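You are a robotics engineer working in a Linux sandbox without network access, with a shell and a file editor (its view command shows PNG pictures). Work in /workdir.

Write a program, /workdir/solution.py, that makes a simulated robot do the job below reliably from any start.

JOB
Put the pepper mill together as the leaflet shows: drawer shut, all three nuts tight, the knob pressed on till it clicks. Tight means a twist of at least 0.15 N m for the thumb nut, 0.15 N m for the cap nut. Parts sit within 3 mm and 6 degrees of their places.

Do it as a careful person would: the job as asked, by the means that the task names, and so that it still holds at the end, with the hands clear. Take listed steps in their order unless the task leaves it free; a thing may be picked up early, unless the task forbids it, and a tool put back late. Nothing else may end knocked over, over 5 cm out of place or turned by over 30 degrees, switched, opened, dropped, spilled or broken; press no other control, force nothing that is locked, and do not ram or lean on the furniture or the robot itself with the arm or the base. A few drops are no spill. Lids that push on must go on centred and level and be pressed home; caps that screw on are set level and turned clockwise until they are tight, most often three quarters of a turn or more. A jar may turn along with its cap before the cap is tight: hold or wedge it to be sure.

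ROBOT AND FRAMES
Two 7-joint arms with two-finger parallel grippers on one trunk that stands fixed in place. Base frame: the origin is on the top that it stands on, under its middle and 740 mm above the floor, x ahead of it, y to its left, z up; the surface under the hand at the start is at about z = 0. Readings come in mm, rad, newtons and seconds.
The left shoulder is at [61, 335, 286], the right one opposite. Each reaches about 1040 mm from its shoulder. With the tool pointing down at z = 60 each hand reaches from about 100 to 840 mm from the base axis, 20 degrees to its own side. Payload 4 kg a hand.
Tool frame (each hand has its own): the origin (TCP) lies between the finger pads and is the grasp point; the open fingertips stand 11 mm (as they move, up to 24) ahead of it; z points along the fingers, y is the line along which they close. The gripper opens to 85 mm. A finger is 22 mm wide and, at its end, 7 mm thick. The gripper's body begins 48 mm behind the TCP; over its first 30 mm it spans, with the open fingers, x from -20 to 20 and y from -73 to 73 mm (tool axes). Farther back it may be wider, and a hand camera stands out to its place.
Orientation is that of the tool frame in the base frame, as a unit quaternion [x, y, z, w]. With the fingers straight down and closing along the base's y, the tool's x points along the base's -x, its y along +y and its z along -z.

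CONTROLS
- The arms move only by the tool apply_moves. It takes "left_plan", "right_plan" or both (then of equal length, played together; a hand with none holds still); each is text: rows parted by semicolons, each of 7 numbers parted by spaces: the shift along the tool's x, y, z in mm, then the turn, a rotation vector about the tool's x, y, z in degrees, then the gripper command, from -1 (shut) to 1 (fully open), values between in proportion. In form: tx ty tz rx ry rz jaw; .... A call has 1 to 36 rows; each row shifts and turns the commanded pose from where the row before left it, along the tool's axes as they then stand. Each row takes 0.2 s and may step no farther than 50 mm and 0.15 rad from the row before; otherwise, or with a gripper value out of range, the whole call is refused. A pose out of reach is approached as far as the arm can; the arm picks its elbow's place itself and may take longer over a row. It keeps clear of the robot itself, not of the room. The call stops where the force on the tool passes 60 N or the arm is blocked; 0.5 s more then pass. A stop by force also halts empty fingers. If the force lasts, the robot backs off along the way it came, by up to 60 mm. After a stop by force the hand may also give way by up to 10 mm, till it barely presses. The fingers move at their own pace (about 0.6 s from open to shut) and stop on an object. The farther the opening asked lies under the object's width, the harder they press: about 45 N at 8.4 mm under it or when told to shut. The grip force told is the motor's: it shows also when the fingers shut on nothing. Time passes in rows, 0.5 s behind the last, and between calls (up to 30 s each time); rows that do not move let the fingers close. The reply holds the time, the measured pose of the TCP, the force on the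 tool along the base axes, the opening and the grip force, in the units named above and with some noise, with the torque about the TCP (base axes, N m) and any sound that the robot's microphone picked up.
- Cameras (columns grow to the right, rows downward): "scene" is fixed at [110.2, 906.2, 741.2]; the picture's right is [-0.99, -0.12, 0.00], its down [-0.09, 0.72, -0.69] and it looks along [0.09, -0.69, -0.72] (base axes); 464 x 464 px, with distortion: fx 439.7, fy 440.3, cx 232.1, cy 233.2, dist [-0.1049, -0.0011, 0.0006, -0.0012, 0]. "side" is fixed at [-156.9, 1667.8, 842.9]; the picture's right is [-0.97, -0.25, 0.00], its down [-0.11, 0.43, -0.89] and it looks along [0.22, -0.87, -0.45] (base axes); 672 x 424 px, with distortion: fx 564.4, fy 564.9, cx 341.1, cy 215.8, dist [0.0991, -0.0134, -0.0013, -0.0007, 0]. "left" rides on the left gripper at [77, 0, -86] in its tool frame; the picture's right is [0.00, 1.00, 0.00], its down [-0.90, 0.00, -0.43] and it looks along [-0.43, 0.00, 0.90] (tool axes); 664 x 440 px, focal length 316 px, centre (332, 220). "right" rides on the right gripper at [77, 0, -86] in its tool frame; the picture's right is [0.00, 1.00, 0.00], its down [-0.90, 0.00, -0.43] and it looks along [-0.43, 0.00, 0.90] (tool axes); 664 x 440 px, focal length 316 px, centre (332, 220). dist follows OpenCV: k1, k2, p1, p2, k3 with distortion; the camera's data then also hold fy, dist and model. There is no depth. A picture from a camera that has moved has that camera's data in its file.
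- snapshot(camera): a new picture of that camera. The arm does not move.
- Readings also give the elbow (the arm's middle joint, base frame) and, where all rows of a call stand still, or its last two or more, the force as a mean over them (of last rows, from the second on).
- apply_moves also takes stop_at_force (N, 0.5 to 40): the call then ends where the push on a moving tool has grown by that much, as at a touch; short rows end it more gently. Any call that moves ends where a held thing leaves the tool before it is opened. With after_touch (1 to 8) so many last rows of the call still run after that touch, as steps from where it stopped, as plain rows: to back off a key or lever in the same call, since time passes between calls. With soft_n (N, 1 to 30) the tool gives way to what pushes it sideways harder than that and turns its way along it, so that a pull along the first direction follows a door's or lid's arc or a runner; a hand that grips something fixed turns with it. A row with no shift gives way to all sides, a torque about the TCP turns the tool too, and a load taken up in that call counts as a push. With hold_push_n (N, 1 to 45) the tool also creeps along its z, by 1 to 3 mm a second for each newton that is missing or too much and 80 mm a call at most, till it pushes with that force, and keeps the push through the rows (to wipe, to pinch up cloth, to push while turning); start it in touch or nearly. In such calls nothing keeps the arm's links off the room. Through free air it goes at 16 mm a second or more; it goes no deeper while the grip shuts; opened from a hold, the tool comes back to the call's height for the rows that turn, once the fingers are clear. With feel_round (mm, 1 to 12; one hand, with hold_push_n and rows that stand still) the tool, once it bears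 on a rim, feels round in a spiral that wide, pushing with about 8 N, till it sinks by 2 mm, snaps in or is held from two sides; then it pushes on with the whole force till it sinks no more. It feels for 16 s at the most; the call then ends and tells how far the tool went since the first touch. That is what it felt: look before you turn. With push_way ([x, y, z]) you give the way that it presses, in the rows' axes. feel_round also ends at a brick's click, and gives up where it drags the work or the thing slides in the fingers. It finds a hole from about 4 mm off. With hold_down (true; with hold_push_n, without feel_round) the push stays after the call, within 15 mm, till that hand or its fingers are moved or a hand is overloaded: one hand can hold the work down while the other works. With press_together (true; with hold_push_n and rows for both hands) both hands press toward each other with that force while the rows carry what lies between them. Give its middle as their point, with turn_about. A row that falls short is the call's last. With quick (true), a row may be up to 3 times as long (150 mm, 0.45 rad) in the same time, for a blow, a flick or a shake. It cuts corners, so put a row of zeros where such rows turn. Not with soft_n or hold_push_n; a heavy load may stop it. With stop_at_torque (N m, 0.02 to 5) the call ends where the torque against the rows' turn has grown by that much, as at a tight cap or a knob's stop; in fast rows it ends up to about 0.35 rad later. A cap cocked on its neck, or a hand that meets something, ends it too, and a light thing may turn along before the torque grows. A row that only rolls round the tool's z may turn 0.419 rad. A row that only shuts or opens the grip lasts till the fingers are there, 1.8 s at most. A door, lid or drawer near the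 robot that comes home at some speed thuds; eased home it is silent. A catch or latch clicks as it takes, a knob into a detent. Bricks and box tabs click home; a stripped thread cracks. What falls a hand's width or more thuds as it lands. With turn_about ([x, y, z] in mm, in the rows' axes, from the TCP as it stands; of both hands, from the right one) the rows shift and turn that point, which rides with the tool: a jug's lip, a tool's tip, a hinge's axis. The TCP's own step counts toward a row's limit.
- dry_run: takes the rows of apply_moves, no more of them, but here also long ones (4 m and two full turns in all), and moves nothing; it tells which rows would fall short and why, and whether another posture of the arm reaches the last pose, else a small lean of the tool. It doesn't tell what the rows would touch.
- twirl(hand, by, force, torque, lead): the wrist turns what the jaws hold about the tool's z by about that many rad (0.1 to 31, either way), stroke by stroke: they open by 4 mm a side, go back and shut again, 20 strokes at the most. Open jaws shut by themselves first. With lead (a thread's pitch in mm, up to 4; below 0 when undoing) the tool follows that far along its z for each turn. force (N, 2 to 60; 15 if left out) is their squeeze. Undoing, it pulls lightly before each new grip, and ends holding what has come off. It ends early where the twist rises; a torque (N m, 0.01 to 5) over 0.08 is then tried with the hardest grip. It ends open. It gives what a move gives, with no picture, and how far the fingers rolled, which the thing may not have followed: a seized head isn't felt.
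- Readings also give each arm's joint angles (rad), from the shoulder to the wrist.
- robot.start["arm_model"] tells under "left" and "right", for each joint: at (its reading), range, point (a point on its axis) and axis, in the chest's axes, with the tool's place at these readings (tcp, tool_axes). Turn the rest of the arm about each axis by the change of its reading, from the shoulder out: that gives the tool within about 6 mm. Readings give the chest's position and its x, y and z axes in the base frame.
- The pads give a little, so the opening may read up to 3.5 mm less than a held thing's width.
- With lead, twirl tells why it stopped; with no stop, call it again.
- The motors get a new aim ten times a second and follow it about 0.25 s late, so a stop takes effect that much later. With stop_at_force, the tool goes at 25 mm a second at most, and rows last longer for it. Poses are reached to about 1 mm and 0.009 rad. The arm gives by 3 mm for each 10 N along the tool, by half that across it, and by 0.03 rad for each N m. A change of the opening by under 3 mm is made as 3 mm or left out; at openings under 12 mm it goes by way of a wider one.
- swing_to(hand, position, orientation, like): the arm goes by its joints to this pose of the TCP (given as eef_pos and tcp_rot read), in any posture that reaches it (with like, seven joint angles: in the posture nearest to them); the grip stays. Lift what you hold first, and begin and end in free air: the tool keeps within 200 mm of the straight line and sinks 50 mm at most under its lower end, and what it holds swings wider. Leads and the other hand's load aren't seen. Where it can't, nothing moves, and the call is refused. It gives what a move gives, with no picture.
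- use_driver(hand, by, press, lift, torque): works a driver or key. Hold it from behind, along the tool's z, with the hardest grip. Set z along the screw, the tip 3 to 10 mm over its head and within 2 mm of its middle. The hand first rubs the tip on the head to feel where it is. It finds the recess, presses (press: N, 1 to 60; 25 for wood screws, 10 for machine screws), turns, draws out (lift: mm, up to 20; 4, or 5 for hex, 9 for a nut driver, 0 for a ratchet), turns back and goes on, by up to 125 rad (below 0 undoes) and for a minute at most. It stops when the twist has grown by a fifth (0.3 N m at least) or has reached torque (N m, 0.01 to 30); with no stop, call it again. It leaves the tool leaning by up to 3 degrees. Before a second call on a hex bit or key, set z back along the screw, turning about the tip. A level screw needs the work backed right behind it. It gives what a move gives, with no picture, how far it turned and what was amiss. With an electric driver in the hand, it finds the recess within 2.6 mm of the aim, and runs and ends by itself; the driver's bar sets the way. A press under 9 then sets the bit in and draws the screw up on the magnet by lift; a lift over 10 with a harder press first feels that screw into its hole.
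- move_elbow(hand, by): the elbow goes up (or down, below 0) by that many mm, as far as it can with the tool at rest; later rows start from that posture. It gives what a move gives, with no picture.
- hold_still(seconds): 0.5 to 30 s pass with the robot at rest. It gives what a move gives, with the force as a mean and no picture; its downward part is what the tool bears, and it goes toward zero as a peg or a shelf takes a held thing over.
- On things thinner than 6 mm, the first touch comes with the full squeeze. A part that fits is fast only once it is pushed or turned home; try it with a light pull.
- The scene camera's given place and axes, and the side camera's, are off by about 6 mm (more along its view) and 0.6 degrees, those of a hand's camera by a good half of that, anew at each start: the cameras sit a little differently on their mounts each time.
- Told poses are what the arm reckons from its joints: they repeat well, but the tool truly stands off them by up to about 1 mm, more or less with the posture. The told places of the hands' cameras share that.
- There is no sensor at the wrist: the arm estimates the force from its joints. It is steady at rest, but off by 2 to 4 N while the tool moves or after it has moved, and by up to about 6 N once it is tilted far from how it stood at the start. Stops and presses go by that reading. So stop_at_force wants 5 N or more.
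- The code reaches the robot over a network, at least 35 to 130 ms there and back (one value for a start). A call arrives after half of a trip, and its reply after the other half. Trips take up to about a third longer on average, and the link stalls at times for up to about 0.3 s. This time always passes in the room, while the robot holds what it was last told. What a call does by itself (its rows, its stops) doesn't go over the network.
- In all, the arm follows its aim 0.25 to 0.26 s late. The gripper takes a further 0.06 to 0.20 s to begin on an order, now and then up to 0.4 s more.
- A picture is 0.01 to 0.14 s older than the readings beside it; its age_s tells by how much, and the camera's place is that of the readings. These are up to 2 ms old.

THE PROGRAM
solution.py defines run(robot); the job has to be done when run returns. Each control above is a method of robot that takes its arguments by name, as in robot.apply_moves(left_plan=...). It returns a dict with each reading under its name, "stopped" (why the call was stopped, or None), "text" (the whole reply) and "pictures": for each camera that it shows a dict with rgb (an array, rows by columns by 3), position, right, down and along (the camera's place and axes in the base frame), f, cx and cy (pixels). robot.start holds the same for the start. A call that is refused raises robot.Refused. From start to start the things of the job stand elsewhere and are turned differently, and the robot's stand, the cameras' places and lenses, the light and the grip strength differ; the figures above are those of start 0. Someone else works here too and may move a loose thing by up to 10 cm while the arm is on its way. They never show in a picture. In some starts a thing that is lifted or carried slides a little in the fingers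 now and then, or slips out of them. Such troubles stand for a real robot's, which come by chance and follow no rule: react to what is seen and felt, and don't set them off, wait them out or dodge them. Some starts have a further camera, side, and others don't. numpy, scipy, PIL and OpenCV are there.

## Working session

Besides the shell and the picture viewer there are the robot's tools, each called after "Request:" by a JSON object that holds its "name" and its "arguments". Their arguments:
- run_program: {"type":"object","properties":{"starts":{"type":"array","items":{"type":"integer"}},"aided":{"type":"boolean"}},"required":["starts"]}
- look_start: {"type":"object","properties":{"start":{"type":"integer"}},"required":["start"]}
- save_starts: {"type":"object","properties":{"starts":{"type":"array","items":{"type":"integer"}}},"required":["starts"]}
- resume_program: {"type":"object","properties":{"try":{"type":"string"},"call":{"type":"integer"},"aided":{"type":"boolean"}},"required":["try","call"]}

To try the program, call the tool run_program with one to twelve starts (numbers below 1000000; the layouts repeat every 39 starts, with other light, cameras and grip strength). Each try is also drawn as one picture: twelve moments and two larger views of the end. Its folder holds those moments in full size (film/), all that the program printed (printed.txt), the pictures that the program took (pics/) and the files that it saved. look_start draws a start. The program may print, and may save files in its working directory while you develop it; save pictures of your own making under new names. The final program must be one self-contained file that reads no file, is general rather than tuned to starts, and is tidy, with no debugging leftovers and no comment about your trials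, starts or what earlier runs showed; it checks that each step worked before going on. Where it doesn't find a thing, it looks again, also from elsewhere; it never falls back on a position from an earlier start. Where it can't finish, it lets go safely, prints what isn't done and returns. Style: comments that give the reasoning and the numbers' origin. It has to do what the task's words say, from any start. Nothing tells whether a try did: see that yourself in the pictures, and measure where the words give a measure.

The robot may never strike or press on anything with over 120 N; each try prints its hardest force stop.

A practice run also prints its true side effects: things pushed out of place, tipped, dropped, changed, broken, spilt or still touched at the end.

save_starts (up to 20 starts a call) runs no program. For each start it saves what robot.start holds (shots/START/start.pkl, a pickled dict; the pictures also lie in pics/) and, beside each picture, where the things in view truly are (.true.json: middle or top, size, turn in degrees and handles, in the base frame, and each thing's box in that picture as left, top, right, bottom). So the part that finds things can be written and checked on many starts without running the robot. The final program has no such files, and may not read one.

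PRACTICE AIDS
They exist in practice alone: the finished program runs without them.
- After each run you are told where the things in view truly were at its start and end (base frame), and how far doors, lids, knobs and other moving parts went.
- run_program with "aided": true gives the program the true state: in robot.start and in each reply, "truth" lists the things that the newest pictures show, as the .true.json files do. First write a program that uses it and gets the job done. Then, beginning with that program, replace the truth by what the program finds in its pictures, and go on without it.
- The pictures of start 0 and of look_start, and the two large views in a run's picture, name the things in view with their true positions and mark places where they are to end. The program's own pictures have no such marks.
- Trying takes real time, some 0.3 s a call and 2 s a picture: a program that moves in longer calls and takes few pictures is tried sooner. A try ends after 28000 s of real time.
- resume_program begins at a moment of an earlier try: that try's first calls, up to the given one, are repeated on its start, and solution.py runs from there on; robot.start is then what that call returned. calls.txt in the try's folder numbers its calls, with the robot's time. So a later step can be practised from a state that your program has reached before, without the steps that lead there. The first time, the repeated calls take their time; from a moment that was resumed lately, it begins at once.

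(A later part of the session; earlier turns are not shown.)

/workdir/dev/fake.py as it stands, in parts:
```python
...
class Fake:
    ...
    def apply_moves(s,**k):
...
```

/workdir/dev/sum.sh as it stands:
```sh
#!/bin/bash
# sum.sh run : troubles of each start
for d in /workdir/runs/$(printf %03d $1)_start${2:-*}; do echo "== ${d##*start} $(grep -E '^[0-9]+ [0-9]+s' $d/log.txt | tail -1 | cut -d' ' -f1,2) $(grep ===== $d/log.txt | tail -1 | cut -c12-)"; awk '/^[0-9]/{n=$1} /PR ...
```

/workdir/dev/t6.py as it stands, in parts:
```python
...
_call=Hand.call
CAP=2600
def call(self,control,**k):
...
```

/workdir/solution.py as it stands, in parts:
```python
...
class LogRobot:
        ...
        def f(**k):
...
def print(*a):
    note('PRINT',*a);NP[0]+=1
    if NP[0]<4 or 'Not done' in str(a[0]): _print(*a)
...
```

```bash
cd /workdir; bash dev/sum.sh 17; for s in 90 56 109 68; do echo == $s; grep -B4 -A2 "'stop_at_force': 7" runs/017_start$s/log.txt | cut -c1-170; grep "fitted drawer" runs/017_start$s/log.txt | cut -c1-100; done; grep -B6 "drawer is not where" runs/017_start90/log.txt | cut -c1-150
```

```text
== 109 172 310s stack ring burr
  128 SETTLE drawer 0.8 lean 0 [0.3, 0.3, -0.1] 0
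  173 time cap
== 56 142 241s stack ring burr
  9 BAD spot cap nut [29.4, 455.1, -0.5] 0 0
  143 time cap
== 68 116 198s stack ring burr
  117 time cap
== 90 158 292s stack ring burr
  84 slide_drawer: the drawer is not where it was
  116 SETTLE drawer 0.76 lean 0 [0.5, 0.0, 0.0] 0
  159 time cap
== 90
137 snap left
   # load drawer True 0.84 0.84 [0.4, -0.05, -0.11] [-0.26, 0.04, -0.09] before [0.6, 0.5, -0.2] 1 after [0.5, 0.2, -0.1]
138 261s apply l [220.1, -293.3, 55.3] yaw-126.3 tilt5.2 F[0.1, 0.0, 0.3] Tz-0.10 w17.6 q3=0.00 q7=0.83 
139 262s apply l [219.5, -293.8, 50.3] yaw-126.3 tilt5.2 F[-0.9, -0.4, -0.4] Tz0.10 w17.6 q3=0.00 q7=0.83 
140 265s apply l {'stop_at_force': 7}[232.4, -275.5, 50.6] yaw-126.2 tilt5.5 F[0.2, -1.0, 0.7] Tz0.03 w17.6 q3=0.00 q7=0.84 
141 268s apply l [272.1, -222.4, 47.6] yaw-126.6 tilt5.6 F[-0.2, -1.3, 2.4] Tz-0.32 w17.6 q3=-0.01 q7=0.91 
142 270s apply l [280.4, -211.1, 47.5] yaw-126.5 tilt5.6 F[-0.6, -1.0, 4.4] Tz-0.08 w17.6 q3=-0.01 q7=0.93 
   # fitted drawer 0.89 [0.36, -4.12, 0.0, -0.0, 0.0, 0.0] true off [-3.2, -3.9, 0.2] 0
   # fitted drawer 0.79 [0.13, -0.48, 0.0, -0.0, 0.0, 0.0] true off [-1.3, -1.3, 0.2] 0
== 56
121 snap left
   # load drawer True 0.9 0.9 [0.41, -0.02, 0.01] [-0.46, 0.04, 0.08] before [0.4, 0.9, 0.4] 1 after [0.4, 0.6, 0.4]
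122 215s apply l [250.5, -256.8, 55.2] yaw-98.5 tilt0.9 F[1.0, -0.7, -1.3] Tz0.20 w17.6 q3=-0.04 q7=0.43 
123 216s apply l [250.3, -256.5, 49.4] yaw-98.5 tilt0.9 F[0.4, 0.4, -1.7] Tz0.23 w17.6 q3=-0.04 q7=0.43 
124 218s apply l {'stop_at_force': 7}[253.7, -235.1, 50.0] yaw-98.3 tilt0.8 F[-1.2, -0.9, -1.4] Tz0.26 w17.6 q3=-0.04 q7=0.44 
125 221s apply l [262.9, -169.9, 47.9] yaw-98.6 tilt0.8 F[-1.3, -1.3, -0.2] Tz0.11 w17.6 q3=-0.03 q7=0.50 
126 223s apply l [265.6, -154.9, 47.7] yaw-98.5 tilt0.8 F[-1.9, -2.3, 1.9] Tz0.15 w17.6 q3=-0.03 q7=0.51 
   # fitted drawer 0.89 [0.54, -4.67, 0.0, -0.0, 0.0, 0.0] true off [-0.6, -6.1, 0.2] 0
   # fitted drawer 0.93 [0.14, -0.41, 0.0, -0.0, 0.0, 0.0] true off [0.4, -2.2, 0.2] 0
== 109
151 snap left
   # load drawer True 0.85 0.83 [0.28, 0.01, -0.01] [-0.27, -0.07, 0.07] before [-0.1, 0.6, 0.1] 0 after [-0.1, 0.4, 0.1]
152 283s apply l [197.1, -209.8, 56.3] yaw-94.0 tilt0.3 F[-0.5, -0.7, -0.2] Tz-0.07 w17.8 q3=-0.02 q7=0.30 
153 284s apply l [197.3, -210.0, 50.8] yaw-94.0 tilt0.3 F[-0.6, -1.6, -1.3] Tz-0.15 w17.8 q3=-0.02 q7=0.30 
154 286s apply l {'stop_at_force': 7}[198.9, -188.0, 51.2] yaw-94.3 tilt0.6 F[0.6, -1.7, -0.3] Tz-0.06 w17.8 q3=-0.03 q7=0.32 
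155 289s apply l [203.4, -123.4, 48.4] yaw-94.2 tilt0.5 F[-0.8, -1.5, 0.2] Tz-0.07 w17.8 q3=-0.04 q7=0.34 
156 292s apply l [204.7, -108.4, 48.4] yaw-94.0 tilt0.6 F[-0.6, -3.2, 3.4] Tz-0.03 w17.8 q3=-0.04 q7=0.35 
   # fitted drawer 0.71 [0.49, -2.13, -0.0, 0.0, 0.0, 0.0] true off [0.2, -2.8, 0.2] 0
   # fitted drawer 0.89 [-0.07, -0.37, 0.0, -0.0, -0.0, -0.0] true off [0.1, -0.9, 0.2] 0
== 68
106 snap left
   # load drawer True 0.83 0.82 [0.32, -0.04, -0.12] [-0.08, 0.05, 0.0] before [0.6, -0.2, 0.5] 0 after [0.4, -0.5, 0.6]
107 184s apply l [70.3, -144.5, 55.3] yaw-140.7 tilt1.2 F[1.0, 0.2, -0.2] Tz0.05 w17.6 q3=-0.05 q7=0.84 
108 185s apply l [70.3, -143.6, 50.6] yaw-140.7 tilt1.2 F[0.4, 0.1, 0.6] Tz0.19 w17.6 q3=-0.04 q7=0.84 
109 187s apply l {'stop_at_force': 7}[87.4, -129.7, 50.6] yaw-140.7 tilt1.2 F[0.8, 0.8, -0.2] Tz-0.09 w17.6 q3=-0.05 q7=0.87 
110 190s apply l [138.6, -88.5, 47.8] yaw-140.7 tilt1.3 F[-1.5, -1.2, 2.6] Tz-0.02 w17.6 q3=-0.04 q7=0.99 
111 192s apply l [149.3, -80.3, 48.0] yaw-140.7 tilt1.1 F[-1.3, -3.4, 2.7] Tz0.02 w17.6 q3=-0.04 q7=1.02 
   # fitted drawer 0.93 [-0.02, -0.28, 0.0, -0.0, -0.0, -0.0] true off [-1.4, -0.0, 0.2] 0
81 snap left
   # loose drawer [0.72] [0.1, 0.1, -0.2] 0
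82 166s apply l [198.7, -58.7, 84.3] yaw-72.5 tilt0.1 F[0.2, 0.0, 1.2] Tz0.02 w20.8 q3=-0.03 q7=0.01 
83 166s apply l [198.9, -58.9, 84.7] yaw-72.5 tilt0.2 F[0.1, 0.1, 1.3] Tz0.01 w20.8 q3=-0.03 q7=0.01 
84 snap left
   # loose drawer [0.12] [13.1, -51.9, -0.2] 0
   # PRINT slide_drawer: the drawer is not where it was
```

```bash
cd /workdir && sed -i 's/^CAP=2600/CAP=3400/' dev/t6.py && cat src/*.py dev/logwrap.py dev/t6.py > solution.py && head -5 runs/016_start79/calls.txt | cut -c1-300; grep -m3 twirl runs/016_start79/calls.txt | cut -c1-300; ls runs/016_start79 runs/016_start79/pics | head -20; df -h . | tail -1
```

```text
/dev/vda        252G   14G   68G  17% /
head: cannot open 'runs/016_start79/calls.txt' for reading: No such file or directory
grep: runs/016_start79/calls.txt: No such file or directory
ls: cannot access 'runs/016_start79': No such file or directory
ls: cannot access 'runs/016_start79/pics': No such file or directory
```

Request:
{"name": "run_program", "arguments": {"starts": [117,130,131,132,133,135,137,139,141,143,145,147]}}

```text
start 117: the program ran to its end; ended at 1630 s after 664 calls; force stops 0; side effects: none; picture: runs/018_start117/film.png
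truly, at the start (base frame, mm): mill case middle [334.0, 337.0, 61.0], turned 29.0 degrees; mill drawer middle [101.0, 544.0, 20.0], turned -172.0 degrees; ring burr middle [164.0, -27.0, 11.0], turned -10.0 degrees; burr shaft middle [228.0, 17.0, 46.0], turned -129.0 degrees; hopper middle [219.0, -244.0, 15.0], turned -151.0 degrees; bridge bar middle [396.0, 92.0, 5.0], turned 119.0 degrees; spacer sleeve middle [263.0, 559.0, 9.0], turned 147.0 degrees; crank middle [243.0, 101.0, 12.0], turned 91.0 degrees; thumb nut middle [342.0, 476.0, 7.0], turned -129.0 degrees; thumb nut middle [157.0, 344.0, 7.0], turned -161.0 degrees; cap nut middle [384.0, -95.0, 10.0], turned 74.0 degrees; wooden knob middle [265.0, -163.0, 15.0], turned -7.0 degrees; leaflet middle [565.0, 198.0, 133.0], turned -94.0 degrees
truly, at the end (base frame, mm): mill case middle [353.0, 210.0, 61.0], turned -7.0 degrees; mill drawer middle [351.0, 188.0, 30.0], turned -7.0 degrees; ring burr middle [353.0, 209.0, 69.0], turned 120.0 degrees; burr shaft middle [353.0, 209.0, 102.0], turned -17.0 degrees; hopper middle [354.0, 209.0, 85.0], turned -83.0 degrees; bridge bar middle [352.0, 210.0, 105.0], turned -7.0 degrees; spacer sleeve middle [353.0, 209.0, 119.0], turned 90.0 degrees; crank middle [387.0, 205.0, 140.0], turned -7.0 degrees; thumb nut middle [307.0, 215.0, 117.0], turned 70.0 degrees; thumb nut middle [398.0, 204.0, 117.0], turned -149.0 degrees; cap nut middle [354.0, 209.0, 148.0], turned 83.0 degrees; wooden knob middle [421.0, 201.0, 152.0], turned 46.0 degrees; leaflet middle [565.0, 198.0, 133.0], turned -94.0 degrees
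make_room: how the crank lies is not to be made out
make_room: the case is not where it was
fit_cap: the case is not where it was

start 130: the program ran to its end; ended at 1903 s after 754 calls; force stops 0; side effects: none; picture: runs/018_start130/film.png
truly, at the start (base frame, mm): mill case middle [339.0, 87.0, 61.0], turned 137.0 degrees; mill drawer middle [461.0, 272.0, 20.0], turned 134.0 degrees; ring burr middle [262.0, -38.0, 11.0], turned -161.0 degrees; burr shaft middle [115.0, -248.0, 46.0], turned 42.0 degrees; hopper middle [150.0, -121.0, 15.0], turned 39.0 degrees; bridge bar middle [509.0, 161.0, 5.0], turned -145.0 degrees; spacer sleeve middle [238.0, 191.0, 9.0], turned -109.0 degrees; crank middle [184.0, 123.0, 12.0], turned 155.0 degrees; thumb nut middle [699.0, 222.0, 7.0], turned 152.0 degrees; thumb nut middle [586.0, 289.0, 7.0], turned 97.0 degrees; cap nut middle [321.0, 331.0, 10.0], turned 101.0 degrees; wooden knob middle [168.0, -227.0, 15.0], turned -160.0 degrees; leaflet middle [530.0, -48.0, 133.0], turned -135.0 degrees
truly, at the end (base frame, mm): mill case middle [337.0, 86.0, 61.0], turned 134.0 degrees; mill drawer middle [353.0, 101.0, 30.0], turned 134.0 degrees; ring burr middle [338.0, 86.0, 69.0], turned 169.0 degrees; burr shaft middle [338.0, 86.0, 102.0], turned 35.0 degrees; hopper middle [338.0, 85.0, 85.0], turned 67.0 degrees; bridge bar middle [338.0, 86.0, 105.0], turned 134.0 degrees; spacer sleeve middle [337.0, 87.0, 119.0], turned -111.0 degrees; crank middle [314.0, 111.0, 139.0], turned 134.0 degrees; thumb nut middle [369.0, 53.0, 117.0], turned 26.0 degrees; thumb nut middle [305.0, 119.0, 117.0], turned 85.0 degrees; cap nut middle [337.0, 87.0, 148.0], turned 89.0 degrees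; wooden knob middle [289.0, 136.0, 151.0], turned -150.0 degrees
fit_knob: the knob has slid in the fingers

start 131: the program ran to its end; ended at 1625 s after 596 calls; force stops 0; side effects: none; picture: runs/018_start131/film.png
truly, at the start (base frame, mm): mill case middle [225.0, -91.0, 61.0], turned 82.0 degrees; mill drawer middle [202.0, 112.0, 20.0], turned -129.0 degrees; ring burr middle [493.0, -403.0, 11.0], turned 66.0 degrees; burr shaft middle [342.0, -389.0, 46.0], turned -156.0 degrees; hopper middle [195.0, -229.0, 15.0], turned -82.0 degrees; bridge bar middle [493.0, 202.0, 5.0], turned 36.0 degrees; spacer sleeve middle [344.0, 71.0, 9.0], turned 26.0 degrees; crank middle [319.0, -306.0, 12.0], turned 94.0 degrees; thumb nut middle [226.0, 328.0, 7.0], turned -149.0 degrees; thumb nut middle [344.0, 128.0, 7.0], turned -137.0 degrees; cap nut middle [374.0, -102.0, 10.0], turned -104.0 degrees; wooden knob middle [331.0, -38.0, 15.0], turned 128.0 degrees; leaflet middle [560.0, -99.0, 133.0], turned -91.0 degrees
truly, at the end (base frame, mm): mill case middle [221.0, -92.0, 61.0], turned 78.0 degrees; mill drawer middle [242.0, -96.0, 30.0], turned 78.0 degrees; ring burr middle [221.0, -93.0, 69.0], turned 175.0 degrees; burr shaft middle [221.0, -92.0, 102.0], turned -23.0 degrees; hopper middle [222.0, -92.0, 85.0], turned -110.0 degrees; bridge bar middle [221.0, -93.0, 105.0], turned -102.0 degrees; spacer sleeve middle [222.0, -92.0, 119.0], turned -58.0 degrees; crank middle [229.0, -59.0, 139.0], turned 77.0 degrees; thumb nut middle [212.0, -137.0, 117.0], turned 115.0 degrees; thumb nut middle [231.0, -47.0, 117.0], turned -151.0 degrees; cap nut middle [222.0, -91.0, 148.0], turned 77.0 degrees; wooden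 knob middle [237.0, -25.0, 151.0], turned 98.0 degrees

start 132: the program ran to its end; ended at 1659 s after 653 calls; force stops 0; side effects: none; picture: runs/018_start132/film.png
truly, at the start (base frame, mm): mill case middle [302.0, -210.0, 61.0], turned -28.0 degrees; mill drawer middle [221.0, -27.0, 20.0], turned 6.0 degrees; ring burr middle [191.0, -431.0, 11.0], turned 51.0 degrees; burr shaft middle [106.0, -206.0, 46.0], turned -144.0 degrees; hopper middle [289.0, -393.0, 15.0], turned -96.0 degrees; bridge bar middle [436.0, 196.0, 5.0], turned -127.0 degrees; spacer sleeve middle [305.0, 63.0, 9.0], turned -131.0 degrees; crank middle [321.0, -517.0, 12.0], turned 110.0 degrees; thumb nut middle [125.0, -103.0, 7.0], turned 45.0 degrees; thumb nut middle [467.0, -5.0, 7.0], turned 10.0 degrees; cap nut middle [74.0, -448.0, 10.0], turned -6.0 degrees; wooden knob middle [172.0, -506.0, 15.0], turned 108.0 degrees; leaflet middle [577.0, -282.0, 133.0], turned -88.0 degrees
truly, at the end (base frame, mm): mill case middle [360.0, -150.0, 61.0], turned -28.0 degrees; mill drawer middle [350.0, -169.0, 30.0], turned -28.0 degrees; ring burr middle [360.0, -151.0, 69.0], turned 114.0 degrees; burr shaft middle [360.0, -151.0, 102.0], turned -127.0 degrees; hopper middle [361.0, -151.0, 85.0], turned -35.0 degrees; bridge bar middle [359.0, -151.0, 105.0], turned 151.0 degrees; spacer sleeve middle [360.0, -151.0, 119.0], turned 114.0 degrees; crank middle [390.0, -167.0, 140.0], turned -28.0 degrees; thumb nut middle [320.0, -128.0, 117.0], turned -6.0 degrees; thumb nut middle [401.0, -172.0, 117.0], turned 81.0 degrees; cap nut middle [360.0, -151.0, 148.0], turned 17.0 degrees; wooden knob middle [421.0, -183.0, 152.0], turned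 79.0 degrees

start 133: the program ran to its end; ended at 1427 s after 596 calls; force stops 0; side effects: none; picture: runs/018_start133/film.png
truly, at the start (base frame, mm): mill case middle [247.0, -279.0, 61.0], turned -148.0 degrees; mill drawer middle [215.0, -8.0, 20.0], turned 167.0 degrees; ring burr middle [654.0, -239.0, 11.0], turned 4.0 degrees; burr shaft middle [179.0, -192.0, 46.0], turned -78.0 degrees; hopper middle [572.0, -470.0, 15.0], turned 151.0 degrees; bridge bar middle [411.0, -138.0, 5.0], turned -58.0 degrees; spacer sleeve middle [101.0, 103.0, 9.0], turned 76.0 degrees; crank middle [343.0, -423.0, 12.0], turned 103.0 degrees; thumb nut middle [120.0, 62.0, 7.0], turned 170.0 degrees; thumb nut middle [51.0, 80.0, 7.0], turned -59.0 degrees; cap nut middle [502.0, -359.0, 10.0], turned -12.0 degrees; wooden knob middle [535.0, -261.0, 15.0], turned -8.0 degrees; leaflet middle [445.0, 82.0, 133.0], turned -44.0 degrees
truly, at the end (base frame, mm): mill case middle [359.0, -179.0, 61.0], turned -149.0 degrees; mill drawer middle [349.0, -161.0, 30.0], turned -149.0 degrees; ring burr middle [360.0, -179.0, 69.0], turned -10.0 degrees; burr shaft middle [359.0, -180.0, 102.0], turned 23.0 degrees; hopper middle [360.0, -179.0, 85.0], turned -163.0 degrees; bridge bar middle [360.0, -179.0, 105.0], turned -149.0 degrees; spacer sleeve middle [359.0, -180.0, 119.0], turned 3.0 degrees; crank middle [330.0, -198.0, 139.0], turned -148.0 degrees; thumb nut middle [399.0, -156.0, 117.0], turned 126.0 degrees; thumb nut middle [320.0, -203.0, 117.0], turned -109.0 degrees; cap nut middle [358.0, -181.0, 148.0], turned -104.0 degrees; wooden knob middle [300.0, -217.0, 151.0], turned 8.0 degrees; leaflet middle [445.0, 82.0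, 133.0], turned -44.0 degrees

start 135: the program ran to its end; ended at 1873 s after 714 calls; force stops 0; side effects: none; picture: runs/018_start135/film.png
truly, at the start (base frame, mm): mill case middle [332.0, 197.0, 61.0], turned -94.0 degrees; mill drawer middle [304.0, 486.0, 20.0], turned -61.0 degrees; ring burr middle [137.0, 143.0, 11.0], turned 48.0 degrees; burr shaft middle [411.0, -20.0, 46.0], turned -106.0 degrees; hopper middle [307.0, -46.0, 15.0], turned 142.0 degrees; bridge bar middle [543.0, 378.0, 5.0], turned -91.0 degrees; spacer sleeve middle [389.0, 307.0, 9.0], turned -106.0 degrees; crank middle [305.0, -232.0, 12.0], turned 161.0 degrees; thumb nut middle [189.0, 331.0, 7.0], turned 130.0 degrees; thumb nut middle [462.0, 40.0, 7.0], turned -43.0 degrees; cap nut middle [118.0, 84.0, 10.0], turned -169.0 degrees; wooden knob middle [223.0, 144.0, 15.0], turned -4.0 degrees; leaflet middle [601.0, 93.0, 133.0], turned -88.0 degrees
truly, at the end (base frame, mm): mill case middle [369.0, 207.0, 61.0], turned -97.0 degrees; mill drawer middle [348.0, 210.0, 30.0], turned -97.0 degrees; ring burr middle [369.0, 208.0, 69.0], turned -63.0 degrees; burr shaft middle [369.0, 207.0, 102.0], turned -17.0 degrees; hopper middle [368.0, 208.0, 85.0], turned 180.0 degrees; bridge bar middle [369.0, 208.0, 105.0], turned -97.0 degrees; spacer sleeve middle [369.0, 207.0, 119.0], turned 141.0 degrees; crank middle [365.0, 173.0, 139.0], turned -98.0 degrees; thumb nut middle [375.0, 253.0, 117.0], turned 29.0 degrees; thumb nut middle [363.0, 162.0, 117.0], turned 34.0 degrees; cap nut middle [369.0, 206.0, 148.0], turned 102.0 degrees; wooden knob middle [360.0, 138.0, 151.0], turned 48.0 degrees
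thumb_nuts: the thumb nut 2 is not where it was
thumb_nuts: the thumb nut 2 is not where it was

start 137: the program ran to its end; ended at 1694 s after 635 calls; force stops 0; side effects: none; picture: runs/018_start137/film.png
truly, at the start (base frame, mm): mill case middle [239.0, -121.0, 61.0], turned 53.0 degrees; mill drawer middle [187.0, 59.0, 20.0], turned 115.0 degrees; ring burr middle [306.0, -452.0, 11.0], turned -24.0 degrees; burr shaft middle [413.0, -468.0, 46.0], turned -63.0 degrees; hopper middle [208.0, -422.0, 15.0], turned -37.0 degrees; bridge bar middle [422.0, 181.0, 5.0], turned 148.0 degrees; spacer sleeve middle [297.0, 54.0, 9.0], turned -86.0 degrees; crank middle [360.0, -270.0, 12.0], turned 51.0 degrees; thumb nut middle [317.0, 182.0, 7.0], turned -32.0 degrees; thumb nut middle [417.0, 266.0, 7.0], turned -54.0 degrees; cap nut middle [408.0, -360.0, 10.0], turned -36.0 degrees; wooden knob middle [266.0, -327.0, 15.0], turned -2.0 degrees; leaflet middle [566.0, -111.0, 133.0], turned -85.0 degrees
truly, at the end (base frame, mm): mill case middle [239.0, -120.0, 61.0], turned 52.0 degrees; mill drawer middle [256.0, -134.0, 30.0], turned 51.0 degrees; ring burr middle [239.0, -121.0, 69.0], turned 72.0 degrees; burr shaft middle [239.0, -120.0, 102.0], turned 40.0 degrees; hopper middle [240.0, -120.0, 85.0], turned 74.0 degrees; bridge bar middle [239.0, -121.0, 105.0], turned 52.0 degrees; spacer sleeve middle [240.0, -120.0, 119.0], turned -35.0 degrees; crank middle [261.0, -94.0, 139.0], turned 50.0 degrees; thumb nut middle [268.0, -84.0, 117.0], turned -8.0 degrees; thumb nut middle [211.0, -156.0, 117.0], turned 66.0 degrees; cap nut middle [240.0, -119.0, 148.0], turned -86.0 degrees; wooden knob middle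 [284.0, -67.0, 152.0], turned -53.0 degrees
stack: the fingers did not close on the bridge as they should

start 139: the program ran to its end; ended at 1570 s after 611 calls; force stops 0; side effects: none; picture: runs/018_start139/film.png
truly, at the start (base frame, mm): mill case middle [357.0, -273.0, 61.0], turned 5.0 degrees; mill drawer middle [298.0, -62.0, 20.0], turned -75.0 degrees; ring burr middle [392.0, -395.0, 11.0], turned 61.0 degrees; burr shaft middle [183.0, -363.0, 46.0], turned 35.0 degrees; hopper middle [132.0, -459.0, 15.0], turned 127.0 degrees; bridge bar middle [360.0, 176.0, 5.0], turned -116.0 degrees; spacer sleeve middle [360.0, 81.0, 9.0], turned 61.0 degrees; crank middle [532.0, -486.0, 12.0], turned -123.0 degrees; thumb nut middle [405.0, -31.0, 7.0], turned -73.0 degrees; thumb nut middle [275.0, 86.0, 7.0], turned -65.0 degrees; cap nut middle [217.0, -168.0, 10.0], turned 177.0 degrees; wooden knob middle [143.0, -160.0, 15.0], turned -143.0 degrees; leaflet middle [552.0, -200.0, 133.0], turned -90.0 degrees
truly, at the end (base frame, mm): mill case middle [352.0, -258.0, 61.0], turned -7.0 degrees; mill drawer middle [349.0, -280.0, 30.0], turned -7.0 degrees; ring burr middle [352.0, -258.0, 70.0], turned 27.0 degrees; burr shaft middle [352.0, -258.0, 102.0], turned 75.0 degrees; hopper middle [352.0, -259.0, 85.0], turned -157.0 degrees; bridge bar middle [351.0, -259.0, 105.0], turned 173.0 degrees; spacer sleeve middle [352.0, -258.0, 119.0], turned -23.0 degrees; crank middle [386.0, -262.0, 139.0], turned -6.0 degrees; thumb nut middle [397.0, -264.0, 117.0], turned -35.0 degrees; thumb nut middle [306.0, -253.0, 117.0], turned 100.0 degrees; cap nut middle [353.0, -258.0, 148.0], turned 83.0 degrees; wooden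 knob middle [421.0, -265.0, 152.0], turned -179.0 degrees

start 141: the program ran to its end; ended at 1991 s after 734 calls; force stops 0; side effects: none; picture: runs/018_start141/film.png
truly, at the start (base frame, mm): mill case middle [222.0, -72.0, 61.0], turned 0.0 degrees; mill drawer middle [182.0, 69.0, 20.0], turned 92.0 degrees; ring burr middle [388.0, -53.0, 11.0], turned 40.0 degrees; burr shaft middle [216.0, -293.0, 46.0], turned 107.0 degrees; hopper middle [312.0, -205.0, 15.0], turned -171.0 degrees; bridge bar middle [386.0, 318.0, 5.0], turned 67.0 degrees; spacer sleeve middle [23.0, 193.0, 9.0], turned -10.0 degrees; crank middle [88.0, -192.0, 12.0], turned 167.0 degrees; thumb nut middle [395.0, 54.0, 7.0], turned -158.0 degrees; thumb nut middle [247.0, 322.0, 7.0], turned 116.0 degrees; cap nut middle [163.0, -323.0, 10.0], turned 134.0 degrees; wooden knob middle [301.0, -282.0, 15.0], turned -68.0 degrees; leaflet middle [576.0, -72.0, 133.0], turned -91.0 degrees
truly, at the end (base frame, mm): mill case middle [222.0, -72.0, 61.0], turned -1.0 degrees; mill drawer middle [222.0, -93.0, 30.0], turned -1.0 degrees; ring burr middle [222.0, -72.0, 69.0], turned 85.0 degrees; burr shaft middle [222.0, -72.0, 102.0], turned 168.0 degrees; hopper middle [223.0, -72.0, 85.0], turned -113.0 degrees; bridge bar middle [222.0, -72.0, 105.0], turned -1.0 degrees; spacer sleeve middle [223.0, -72.0, 119.0], turned -147.0 degrees; crank middle [256.0, -73.0, 139.0], turned -2.0 degrees; thumb nut middle [176.0, -71.0, 117.0], turned 95.0 degrees; thumb nut middle [268.0, -73.0, 117.0], turned 110.0 degrees; cap nut middle [223.0, -72.0, 148.0], turned 107.0 degrees; wooden knob middle [291.0, -74.0, 152.0], turned 9.0 degrees
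thumb_nuts: the fingers did not close on the thumb nut 2 as they should
fit_crank: the case is not where it was
fit_cap: the cap nut has slipped out of the left hand

start 143: the program ran to its end; ended at 1832 s after 747 calls; force stops 0; side effects: none; picture: runs/018_start143/film.png
truly, at the start (base frame, mm): mill case middle [217.0, -204.0, 61.0], turned 155.0 degrees; mill drawer middle [129.0, -73.0, 20.0], turned -54.0 degrees; ring burr middle [394.0, -136.0, 11.0], turned -118.0 degrees; burr shaft middle [267.0, -348.0, 46.0], turned 53.0 degrees; hopper middle [416.0, -518.0, 15.0], turned 168.0 degrees; bridge bar middle [-17.0, -165.0, 5.0], turned -147.0 degrees; spacer sleeve middle [116.0, 78.0, 9.0], turned 36.0 degrees; crank middle [359.0, -302.0, 12.0], turned -95.0 degrees; thumb nut middle [277.0, -105.0, 7.0], turned -156.0 degrees; thumb nut middle [196.0, 102.0, 7.0], turned -159.0 degrees; cap nut middle [544.0, -255.0, 10.0], turned 72.0 degrees; wooden knob middle [498.0, -286.0, 15.0], turned 70.0 degrees; leaflet middle [498.0, 32.0, 133.0], turned -46.0 degrees
truly, at the end (base frame, mm): mill case middle [209.0, -30.0, 61.0], turned -55.0 degrees; mill drawer middle [192.0, -42.0, 30.0], turned -55.0 degrees; ring burr middle [209.0, -29.0, 69.0], turned -82.0 degrees; burr shaft middle [209.0, -30.0, 102.0], turned -154.0 degrees; hopper middle [209.0, -29.0, 85.0], turned -37.0 degrees; bridge bar middle [209.0, -30.0, 105.0], turned -55.0 degrees; spacer sleeve middle [210.0, -30.0, 119.0], turned 70.0 degrees; crank middle [230.0, -58.0, 139.0], turned -54.0 degrees; thumb nut middle [236.0, -67.0, 117.0], turned -131.0 degrees; thumb nut middle [183.0, 8.0, 117.0], turned 92.0 degrees; cap nut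 middle [210.0, -31.0, 148.0], turned 80.0 degrees; wooden knob middle [250.0, -86.0, 151.0], turned -163.0 degrees; leaflet middle [498.0, 32.0, 133.0], turned -46.0 degrees
stack: the shaft has slipped out of the left hand
stack: the bridge has slipped out of the right hand

start 145: the program ran to its end; ended at 2077 s after 802 calls; force stops 0; side effects: none; picture: runs/018_start145/film.png
truly, at the start (base frame, mm): mill case middle [341.0, -158.0, 61.0], turned -171.0 degrees; mill drawer middle [207.0, 37.0, 20.0], turned 128.0 degrees; ring burr middle [211.0, -170.0, 11.0], turned -44.0 degrees; burr shaft middle [173.0, -72.0, 46.0], turned -164.0 degrees; hopper middle [181.0, -295.0, 15.0], turned -39.0 degrees; bridge bar middle [343.0, 167.0, 5.0], turned -158.0 degrees; spacer sleeve middle [353.0, 104.0, 9.0], turned -88.0 degrees; crank middle [430.0, -428.0, 12.0], turned 21.0 degrees; thumb nut middle [432.0, 245.0, 7.0], turned -32.0 degrees; thumb nut middle [169.0, 287.0, 7.0], turned -150.0 degrees; cap nut middle [457.0, -360.0, 10.0], turned -170.0 degrees; wooden knob middle [109.0, -178.0, 15.0], turned -26.0 degrees; leaflet middle [539.0, -19.0, 133.0], turned -86.0 degrees
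truly, at the end (base frame, mm): mill case middle [338.0, -160.0, 61.0], turned -174.0 degrees; mill drawer middle [336.0, -139.0, 30.0], turned -174.0 degrees; ring burr middle [339.0, -160.0, 69.0], turned -82.0 degrees; burr shaft middle [337.0, -160.0, 102.0], turned -93.0 degrees; hopper middle [338.0, -160.0, 85.0], turned -4.0 degrees; bridge bar middle [338.0, -160.0, 105.0], turned -174.0 degrees; spacer sleeve middle [337.0, -160.0, 119.0], turned -160.0 degrees; crank middle [302.0, -164.0, 139.0], turned -173.0 degrees; thumb nut middle [293.0, -165.0, 117.0], turned -57.0 degrees; thumb nut middle [384.0, -155.0, 117.0], turned -140.0 degrees; cap nut middle [335.0, -160.0, 148.0], turned 104.0 degrees; wooden knob middle [268.0, -169.0, 150.0], turned 40.0 degrees
thumb_nuts: the thumb nut 2 has slipped out of the right hand
thumb_nuts: the thumb nut 2 has slipped out of the right hand
fit_cap: the cap nut or a neighbour of it has been moved

start 147: the program ran to its end; ended at 1513 s after 594 calls; force stops 0; side effects: none; picture: runs/018_start147/film.png
truly, at the start (base frame, mm): mill case middle [338.0, -40.0, 61.0], turned 32.0 degrees; mill drawer middle [164.0, 65.0, 20.0], turned 154.0 degrees; ring burr middle [375.0, -429.0, 11.0], turned 167.0 degrees; burr shaft middle [463.0, -259.0, 46.0], turned 105.0 degrees; hopper middle [433.0, -135.0, 15.0], turned -37.0 degrees; bridge bar middle [238.0, -200.0, 5.0], turned 133.0 degrees; spacer sleeve middle [358.0, -158.0, 9.0], turned -41.0 degrees; crank middle [579.0, -315.0, 12.0], turned -12.0 degrees; thumb nut middle [259.0, -161.0, 7.0], turned 131.0 degrees; thumb nut middle [102.0, -46.0, 7.0], turned -48.0 degrees; cap nut middle [482.0, -400.0, 10.0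], turned 14.0 degrees; wooden knob middle [528.0, -198.0, 15.0], turned 95.0 degrees; leaflet middle [497.0, 83.0, 133.0], turned -43.0 degrees
truly, at the end (base frame, mm): mill case middle [336.0, -40.0, 61.0], turned 28.0 degrees; mill drawer middle [346.0, -59.0, 30.0], turned 28.0 degrees; ring burr middle [336.0, -41.0, 69.0], turned -106.0 degrees; burr shaft middle [336.0, -41.0, 102.0], turned -161.0 degrees; hopper middle [337.0, -40.0, 85.0], turned -84.0 degrees; bridge bar middle [336.0, -41.0, 105.0], turned -152.0 degrees; spacer sleeve middle [337.0, -40.0, 119.0], turned -13.0 degrees; crank middle [367.0, -24.0, 139.0], turned 28.0 degrees; thumb nut middle [377.0, -19.0, 117.0], turned -160.0 degrees; thumb nut middle [296.0, -62.0, 117.0], turned -135.0 degrees; cap nut middle [337.0, -40.0, 148.0], turned 3.0 degrees; wooden knob middle [397.0, -8.0, 152.0], turned 107.0 degrees; leaflet middle [497.0, 83.0, 133.0], turned -43.0 degrees
```

```bash
cd /workdir; N=14 W=150 bash dev/sum.sh 18; for d in runs/018_start*; do echo "${d##*start}: $(grep -c 'heard.*snap' $d/log.txt) snap | $(awk '/=====/{if($3=="fit_cap")printf " || "} /twirl/&&/force.: 60/{printf "%s", /stopped: the twist/?"H! ":(/stopped/?"H? ":"H ")} /# twist/{printf "%s; ", $3}' $d/log.txt)"; done; head -3 runs/018_start117/calls.txt | cut -c1-300; grep -m2 twirl runs/018_start117/calls.txt | cut -c1-300; ls runs/018_start117
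```

```text
== 117 664 1630s shut_drawer
  67 SETTLE bridge 0.53 lean 0 [0.0, 0.0, 0.0] None
  94 SETTLE crank 0.44 lean 0 [0.0, 0.0, 0.0] None
  94 make_room: how the crank lies is not to be made out
  106 SETTLE crank 0.91 lean 0 [0.0, 0.0, 0.0] None
  127 make_room: the case is not where it was
  546 fit_cap: the case is not where it was
== 130 754 1903s shut_drawer
  165 SETTLE shaft 0.8 lean 0 [0.0, 0.0, 0.0] None
  656 fit_knob: the knob has slid in the fingers
== 131 596 1625s shut_drawer
== 132 653 1659s shut_drawer
  498 SETTLE cap nut 1.0 lean 0 [0.0, 0.0, 0.0] None
== 133 595 1427s shut_drawer
  538 REFUSED swing_to [230.0, -714.0, 400.0] it found no way there; nothing moved
== 135 714 1873s shut_drawer
  279 thumb_nuts: the thumb nut 2 is not where it was
  299 thumb_nuts: the thumb nut 2 is not where it was
  336 SETTLE thumb nut 2 0.93 lean 0 [0.0, 0.0, 0.0] None
== 137 635 1694s shut_drawer
  202 stack: the fingers did not close on the bridge as they should
  217 SETTLE bridge 0.9 lean 0 [0.0, 0.0, 0.0] None
== 139 611 1570s shut_drawer
  185 SETTLE hopper 0.82 lean 0 [0.0, 0.0, 0.0] None
== 141 734 1991s shut_drawer
  260 thumb_nuts: the fingers did not close on the thumb nut 2 as they should
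  274 SETTLE thumb nut 2 0.86 lean 0 [0.0, 0.0, 0.0] None
  489 fit_crank: the case is not where it was
  553 fit_cap: the cap nut has slipped out of the left hand
  565 SETTLE cap nut 0.99 lean 0 [0.0, 0.0, 0.0] None
== 143 747 1832s shut_drawer
  206 stack: the shaft has slipped out of the left hand
  218 SETTLE shaft 0.73 lean 97 [0.0, 0.0, 0.0] None
  248 SETTLE shaft 0.83 lean 0 [0.0, 0.0, 0.0] None
  310 stack: the bridge has slipped out of the right hand
  320 SETTLE bridge 0.97 lean 0 [0.0, 0.0, 0.0] None
== 145 801 2077s shut_drawer
  247 thumb_nuts: the thumb nut 2 has slipped out of the right hand
  257 SETTLE thumb nut 2 0.89 lean 90 [0.0, 0.0, 0.0] None
  293 SETTLE thumb nut 2 0.89 lean 90 [0.0, 0.0, 0.0] None
  305 thumb_nuts: the thumb nut 2 has slipped out of the right hand
  315 SETTLE thumb nut 2 0.91 lean 180 [0.0, 0.0, 0.0] None
  349 SETTLE thumb nut 2 0.9 lean 90 [0.0, 0.0, 0.0] None
  360 REFUSED swing_to [275.0, 225.0, 45.0] it found no way there; nothing moved
  377 SETTLE thumb nut 2 0.98 lean 0 [0.0, 0.0, 0.0] None
  610 fit_cap: the cap nut or a neighbour of it has been moved
  633 fit_cap: the cap nut has slid in the fingers
== 147 594 1513s shut_drawer
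  292 SETTLE thumb nut 2 0.99 lean 0 [0.0, 0.0, 0.0] None
117: 1 snap | H! H 0.18;  || H! 
130: 1 snap | H 0.05; H 0.04; H 0.06; H H 0.08; H 0.14; H 0.15; H  || H 0.16; 
131: 1 snap | H 0.07; H 0.11; H 0.17; H 0.25;  || H 0.11; H 0.27; 
132: 1 snap | H 0.06; H -0.02; H 0.09; H H 0.16;  || H 0.17; 
133: 1 snap | H! H!  || H! 
135: 1 snap | H 0.07; H 0.04; H 0.02; H H 0.07; H 0.14; H 0.14; H  || H 0.07; H 0.17; 
137: 1 snap | H 0.13; H 0.22; H 0.12; H 0.09; H 0.06; H  || H 0.24; 
139: 1 snap | H! H 0.2;  || H! 
141: 1 snap | H 0.11; H 0.08; H 0.09; H H 0.12; H 0.15; H 0.13; H  || H 0.09; H 0.06; H 0.1; H 
143: 1 snap | H 0.25; H 0.01; H 0.16;  || H 0.31; 
145: 1 snap | H 0.06; H 0.07; H 0.09; H H 0.09; H 0.12; H 0.08; H  || H 0.09; H 0.17; 
147: 1 snap | H 0.27; H 0.07; H 0.25;  || H 0.3; 
1 2.3 s apply_moves
2 4.5 s apply_moves
3 12.9 s swing_to
330 602.8 s twirl
339 689.4 s twirl
calls.txt
film
film.png
log.txt
pics
printed.txt
solution.py
v
```

View /workdir/runs/018_start145/film.png

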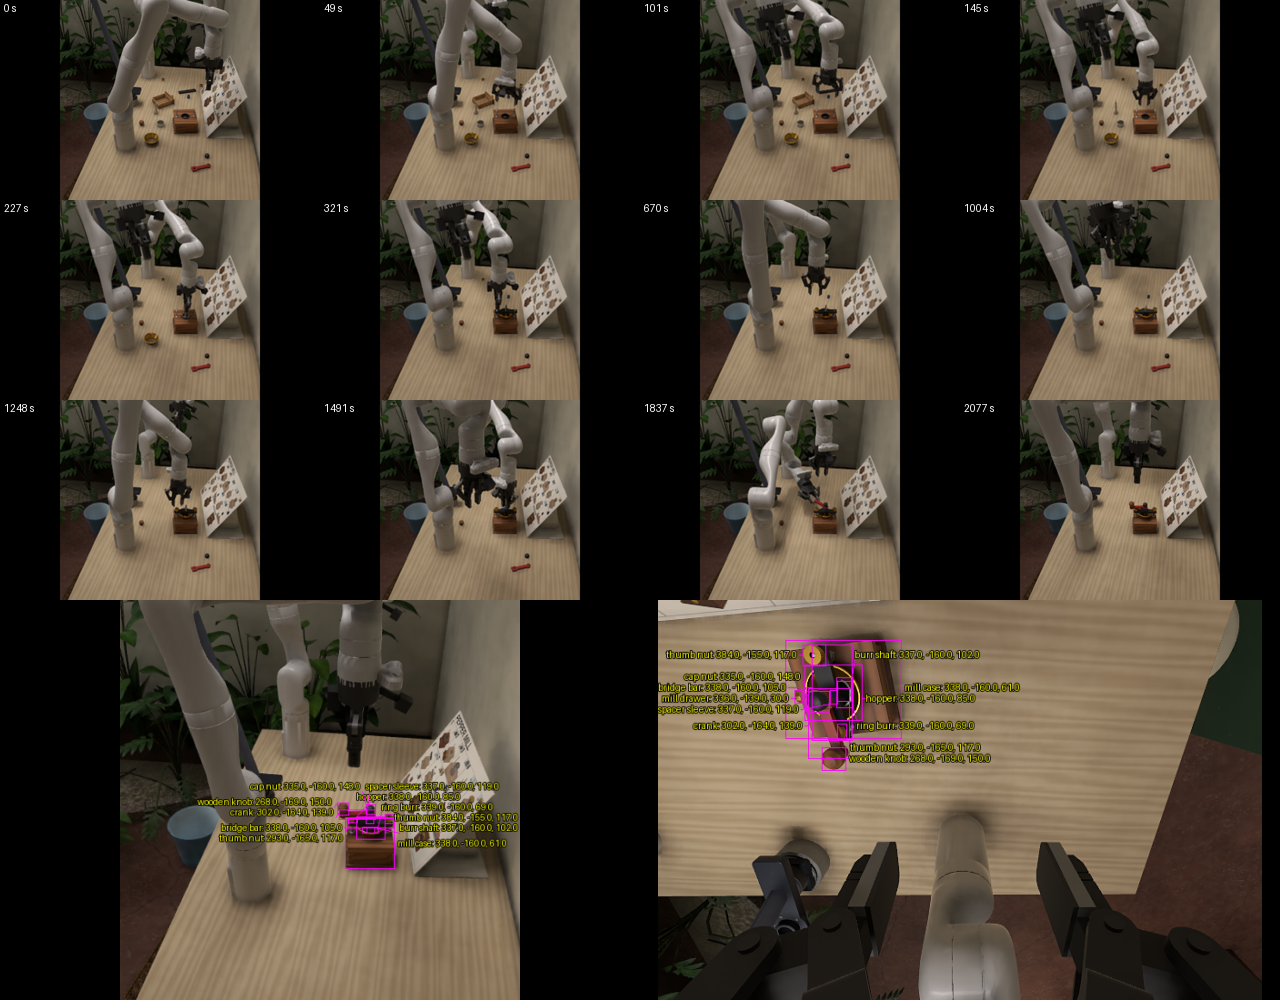

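```bash
cd /workdir && cat dev/tw.py | head -20; for s in 135 141 145; do echo == $s; grep -B4 "# twist" runs/018_start$s/log.txt | head -11 | cut -c1-140; done; grep "twirl" runs/018_start135/log.txt | cut -c1-260 | head -8; ls -d runs/*resum* runs/00* | head -40
```

```text
import glob,re,sys
for d in sorted(glob.glob('/workdir/runs/%s_start*'%sys.argv[1])):
    out=[]
    for l in open(d+'/log.txt'):
        if '=====' in l and ('thumb' in l or 'cap' in l): out.append('||')
        m=re.match(r"\d+ \d+s twirl (.) \{'by': ([\d.]+), 'force': (\d+).*?\}\[\S+ \S+ ([\d.]+)\].*?!! (.*)",l)
        if m:
            r=re.search(r'rolled\D*([\d.]+)',m[5]);out.append('%s%s/%.0f%s'%('H' if m[3]=='60' else '',r and '%.1f'%float(r[1].rstrip('.')),float(m[2]),'T' if 'torque asked' in m[5] else 'X' if 'too hard' in m[5] else ''))
        if 'twist ' in l and '#' in l: out.append('<%s>'%l.split()[-1])
        m=re.match(r' +# case .* moved \[.*, (.*?)\] \[',l.split('] [')[0]+'] [') 
        if m and abs(float(m[1]))>4 and out: out.append('(%.0f)'%float(m[1]))
    print(d[14:].replace('_start','/'),*out)
== 135
397 932s apply r {'stop_at_force': 10}[374.2, 252.7, 137.2] yaw136.8 tilt0.1 F[0.7, -1.4, 0.2] Tz0.02 w34.0 q3=-0.05 q7=1.29 
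398 933s apply r [374.5, 253.3, 138.1] yaw136.8 tilt0.0 F[2.1, 0.4, 0.3] Tz0.02 w21.6 q3=-0.05 q7=1.29 
399 935s apply r [374.5, 253.1, 138.0] yaw114.9 tilt0.3 F[-0.9, -1.3, -0.8] Tz0.10 w21.6 q3=0.05 q7=0.95 
400 936s apply r [374.5, 253.0, 137.9] yaw114.9 tilt0.3 F[-0.9, -1.4, -0.9] Tz0.03 w34.0 q3=0.05 q7=0.95 
   # twist 0.07
--
408 976s apply r {'stop_at_force': 10}[374.0, 253.2, 137.4] yaw136.6 tilt0.3 F[1.3, -1.3, 1.2] Tz0.04 w32.8 q3=-0.03 q7=1.29 
409 978s apply r [374.5, 253.3, 137.8] yaw136.7 tilt0.0 F[1.4, -1.8, -0.6] Tz0.07 w21.6 q3=-0.03 q7=1.30 
410 979s apply r [374.7, 252.8, 137.6] yaw114.9 tilt0.3 F[0.5, -2.4, 0.0] Tz0.04 w21.6 q3=0.03 q7=0.94 
411 980s apply r [374.2, 253.5, 138.1] yaw114.9 tilt0.3 F[0.7, -0.8, 0.1] Tz0.00 w34.0 q3=0.03 q7=0.94 
   # twist 0.04
== 141
344 869s apply l {'stop_at_force': 10}[173.8, -70.8, 138.0] yaw1.0 tilt0.1 F[0.4, 0.4, 0.2] Tz0.30 w32.7 q3=0.00 q7=-1.31 
345 870s apply l [173.8, -70.8, 138.2] yaw1.0 tilt0.1 F[0.6, 0.6, 0.9] Tz0.30 w21.6 q3=0.00 q7=-1.31 
346 872s apply l [173.9, -70.9, 138.2] yaw-20.7 tilt0.2 F[-0.1, -0.8, 0.0] Tz0.26 w21.6 q3=-0.10 q7=-0.99 
347 873s apply l [173.9, -70.9, 138.2] yaw-21.2 tilt0.2 F[-0.4, -0.5, 0.0] Tz0.15 w33.6 q3=-0.10 q7=-0.98 
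   # twist 0.11
--
355 914s apply l {'stop_at_force': 10}[174.4, -70.7, 138.2] yaw0.7 tilt0.2 F[0.1, -0.1, 1.5] Tz0.07 w32.7 q3=-0.00 q7=-1.31 
356 915s apply l [174.3, -70.4, 138.2] yaw0.7 tilt0.3 F[-0.2, 0.7, 2.0] Tz0.09 w21.6 q3=-0.00 q7=-1.31 
357 917s apply l [174.4, -70.7, 138.2] yaw-20.9 tilt0.3 F[1.5, 0.5, 1.3] Tz0.29 w21.6 q3=-0.10 q7=-0.99 
358 918s apply l [174.4, -70.7, 138.1] yaw-20.9 tilt0.3 F[1.1, 0.7, 1.0] Tz0.21 w33.6 q3=-0.10 q7=-0.99 
   # twist 0.08
== 145
439 1054s apply l {'stop_at_force': 10}[387.8, -154.5, 137.8] yaw19.1 tilt0.2 F[-1.4, 0.3, -0.5] Tz0.08 w33.5 q3=0.01 q7=-1.30 
440 1055s apply l [387.8, -154.5, 138.1] yaw19.2 tilt0.2 F[-1.2, 0.5, 0.2] Tz0.10 w21.6 q3=0.01 q7=-1.30 
441 1056s apply l [388.3, -154.6, 138.0] yaw-2.7 tilt0.2 F[-1.8, 0.9, -0.1] Tz0.07 w21.6 q3=-0.08 q7=-0.96 
442 1057s apply l [388.2, -154.6, 138.0] yaw-2.9 tilt0.2 F[-2.7, 1.1, -0.3] Tz0.01 w33.8 q3=-0.08 q7=-0.96 
   # twist 0.06
--
450 1098s apply l {'stop_at_force': 10}[388.0, -154.4, 137.9] yaw18.9 tilt0.2 F[-0.7, 0.7, -0.6] Tz0.23 w32.8 q3=0.01 q7=-1.29 
451 1099s apply l [388.2, -154.4, 137.8] yaw18.9 tilt0.2 F[-0.6, 0.6, 0.7] Tz0.24 w22.0 q3=0.01 q7=-1.29 
452 1100s apply l [388.2, -154.5, 137.8] yaw-2.6 tilt0.1 F[1.0, 0.6, 0.1] Tz0.16 w22.0 q3=-0.08 q7=-0.97 
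453 1101s apply l [388.0, -154.5, 137.8] yaw-2.9 tilt0.2 F[-0.6, 0.5, -0.2] Tz0.09 w33.8 q3=-0.08 q7=-0.96 
   # twist 0.07
261 465s twirl l {'by': 31.0, 'force': 30, 'torque': 0.33, 'lead': 1.0}[363.7, 162.2, 141.2] yaw96.2 tilt0.7 F[-1.3, 0.5, -0.7] Tz0.00 w34.0 q3=-1.50 q7=3.06 !! fingers rolled: 17.977 | strokes: 6
270 547s twirl l {'by': 15.22, 'force': 30, 'torque': 0.33, 'lead': 1.0}[364.6, 160.6, 139.4] yaw-106.4 tilt0.5 F[-0.8, -0.2, -1.4] Tz0.16 w34.0 q3=-0.75 q7=0.91 !! fingers rolled: 15.219 | strokes: 6
366 748s twirl r {'by': 31.0, 'force': 30, 'torque': 0.33, 'lead': 1.0}[373.8, 253.3, 142.0] yaw-113.7 tilt0.7 F[-0.3, -0.8, 0.4] Tz0.02 w32.8 q3=0.44 q7=-2.89 !! fingers rolled: 16.93 | strokes: 6
376 832s twirl r {'by': 24.77, 'force': 30, 'torque': 0.33, 'lead': 1.0}[374.5, 253.1, 138.0] yaw-113.3 tilt0.7 F[1.0, -2.0, -0.5] Tz-0.05 w34.0 q3=0.43 q7=-2.88 !! fingers rolled: 16.93 | strokes: 6
384 885s twirl r {'by': 7.84, 'force': 30, 'torque': 0.33, 'lead': 1.0}[373.6, 253.1, 137.7] yaw47.6 tilt0.2 F[-0.3, -1.3, -0.1] Tz-0.01 w33.2 q3=0.05 q7=-0.22 !! fingers rolled: 7.837 | strokes: 4
391 920s twirl r {'by': 5.5, 'force': 60, 'torque': 0.33, 'lead': 1.0}[374.7, 253.2, 138.3] yaw3.0 tilt0.0 F[-0.3, -0.9, 0.4] Tz-0.06 w34.0 q3=0.19 q7=-0.95 !! fingers rolled: 5.498 | strokes: 3
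401 962s twirl r {'by': 5.5, 'force': 60, 'torque': 0.33, 'lead': 1.0}[374.5, 253.5, 137.9] yaw-19.2 tilt0.0 F[-0.2, -0.1, -0.2] Tz0.03 w32.8 q3=0.23 q7=-1.32 !! fingers rolled: 5.498 | strokes: 3
412 1009s twirl r {'by': 5.5, 'force': 60, 'torque': 0.33, 'lead': 1.0}[374.4, 253.7, 137.9] yaw-19.1 tilt0.3 F[0.4, -0.6, -0.1] Tz0.09 w33.2 q3=0.22 q7=-1.33 !! fingers rolled: 5.498 | strokes: 3
runs/003_start0
runs/004_start23
runs/004_start29
runs/005_start23
runs/005_start29
runs/005_start38
runs/005_start6
runs/006_start14
runs/006_start18
runs/006_start25
runs/007_start14
runs/007_start18
runs/007_start25
runs/008_start25
runs/009_start0
runs/009_start1
runs/009_start12
runs/009_start19
runs/009_start27
runs/009_start31
runs/009_start4
runs/009_start8ls: cannot access 'runs/*resum*': No such file or directory
```

```bash
cd /workdir && cp solution.py /tmp/sol018.py && cat > dev/x_twist.py <<'E'
import numpy as np
def run(robot):
    s=robot.start;h=min(('left','right'),key=lambda h:s[h+'_eef_pos'][2])
    def mv(rz,n,jaw,**k):
        return robot.apply_moves(**{h+'_plan':'; '.join(['0 0 0 0 0 %.3f %.3f'%(rz,jaw)]*n)},**k)
    from scipy.spatial.transform import Rotation as R
    yaw=lambda r:np.degrees(np.arctan2(*R.from_quat(r[h+'_tcp_rot']).as_matrix()[[1,0],0]))
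    y0=yaw(s);O=-0.2
    def back():
        r=mv(0,1,O);d=(yaw(r)-y0+180)%360-180;mv(d/6,6,O);return r
    for jaw,ths in ((O,(.04,.07,.1,.14)),(-1,(.15,.2,.25,.3,.35,.45))):
        for pace in (2,6,20):
            out=[]
            for t in ths:
                g=mv(0,1,jaw);r=mv(pace,int(40/pace),jaw,stop_at_torque=t);b=back()
                out.append('%.2f:%s%.0f(%.2f)'%(t,'STOP' if r['stopped'] else '-',(y0-yaw(r)+180)%360-180,r[h+'_wrist_torque'][2]-b[h+'_wrist_torque'][2]))
            print('shut' if jaw==-1 else 'open',g[h+'_grasp_force'],pace,*out)
E
cp dev/x_twist.py solution.py
```

```text
(no output)
```

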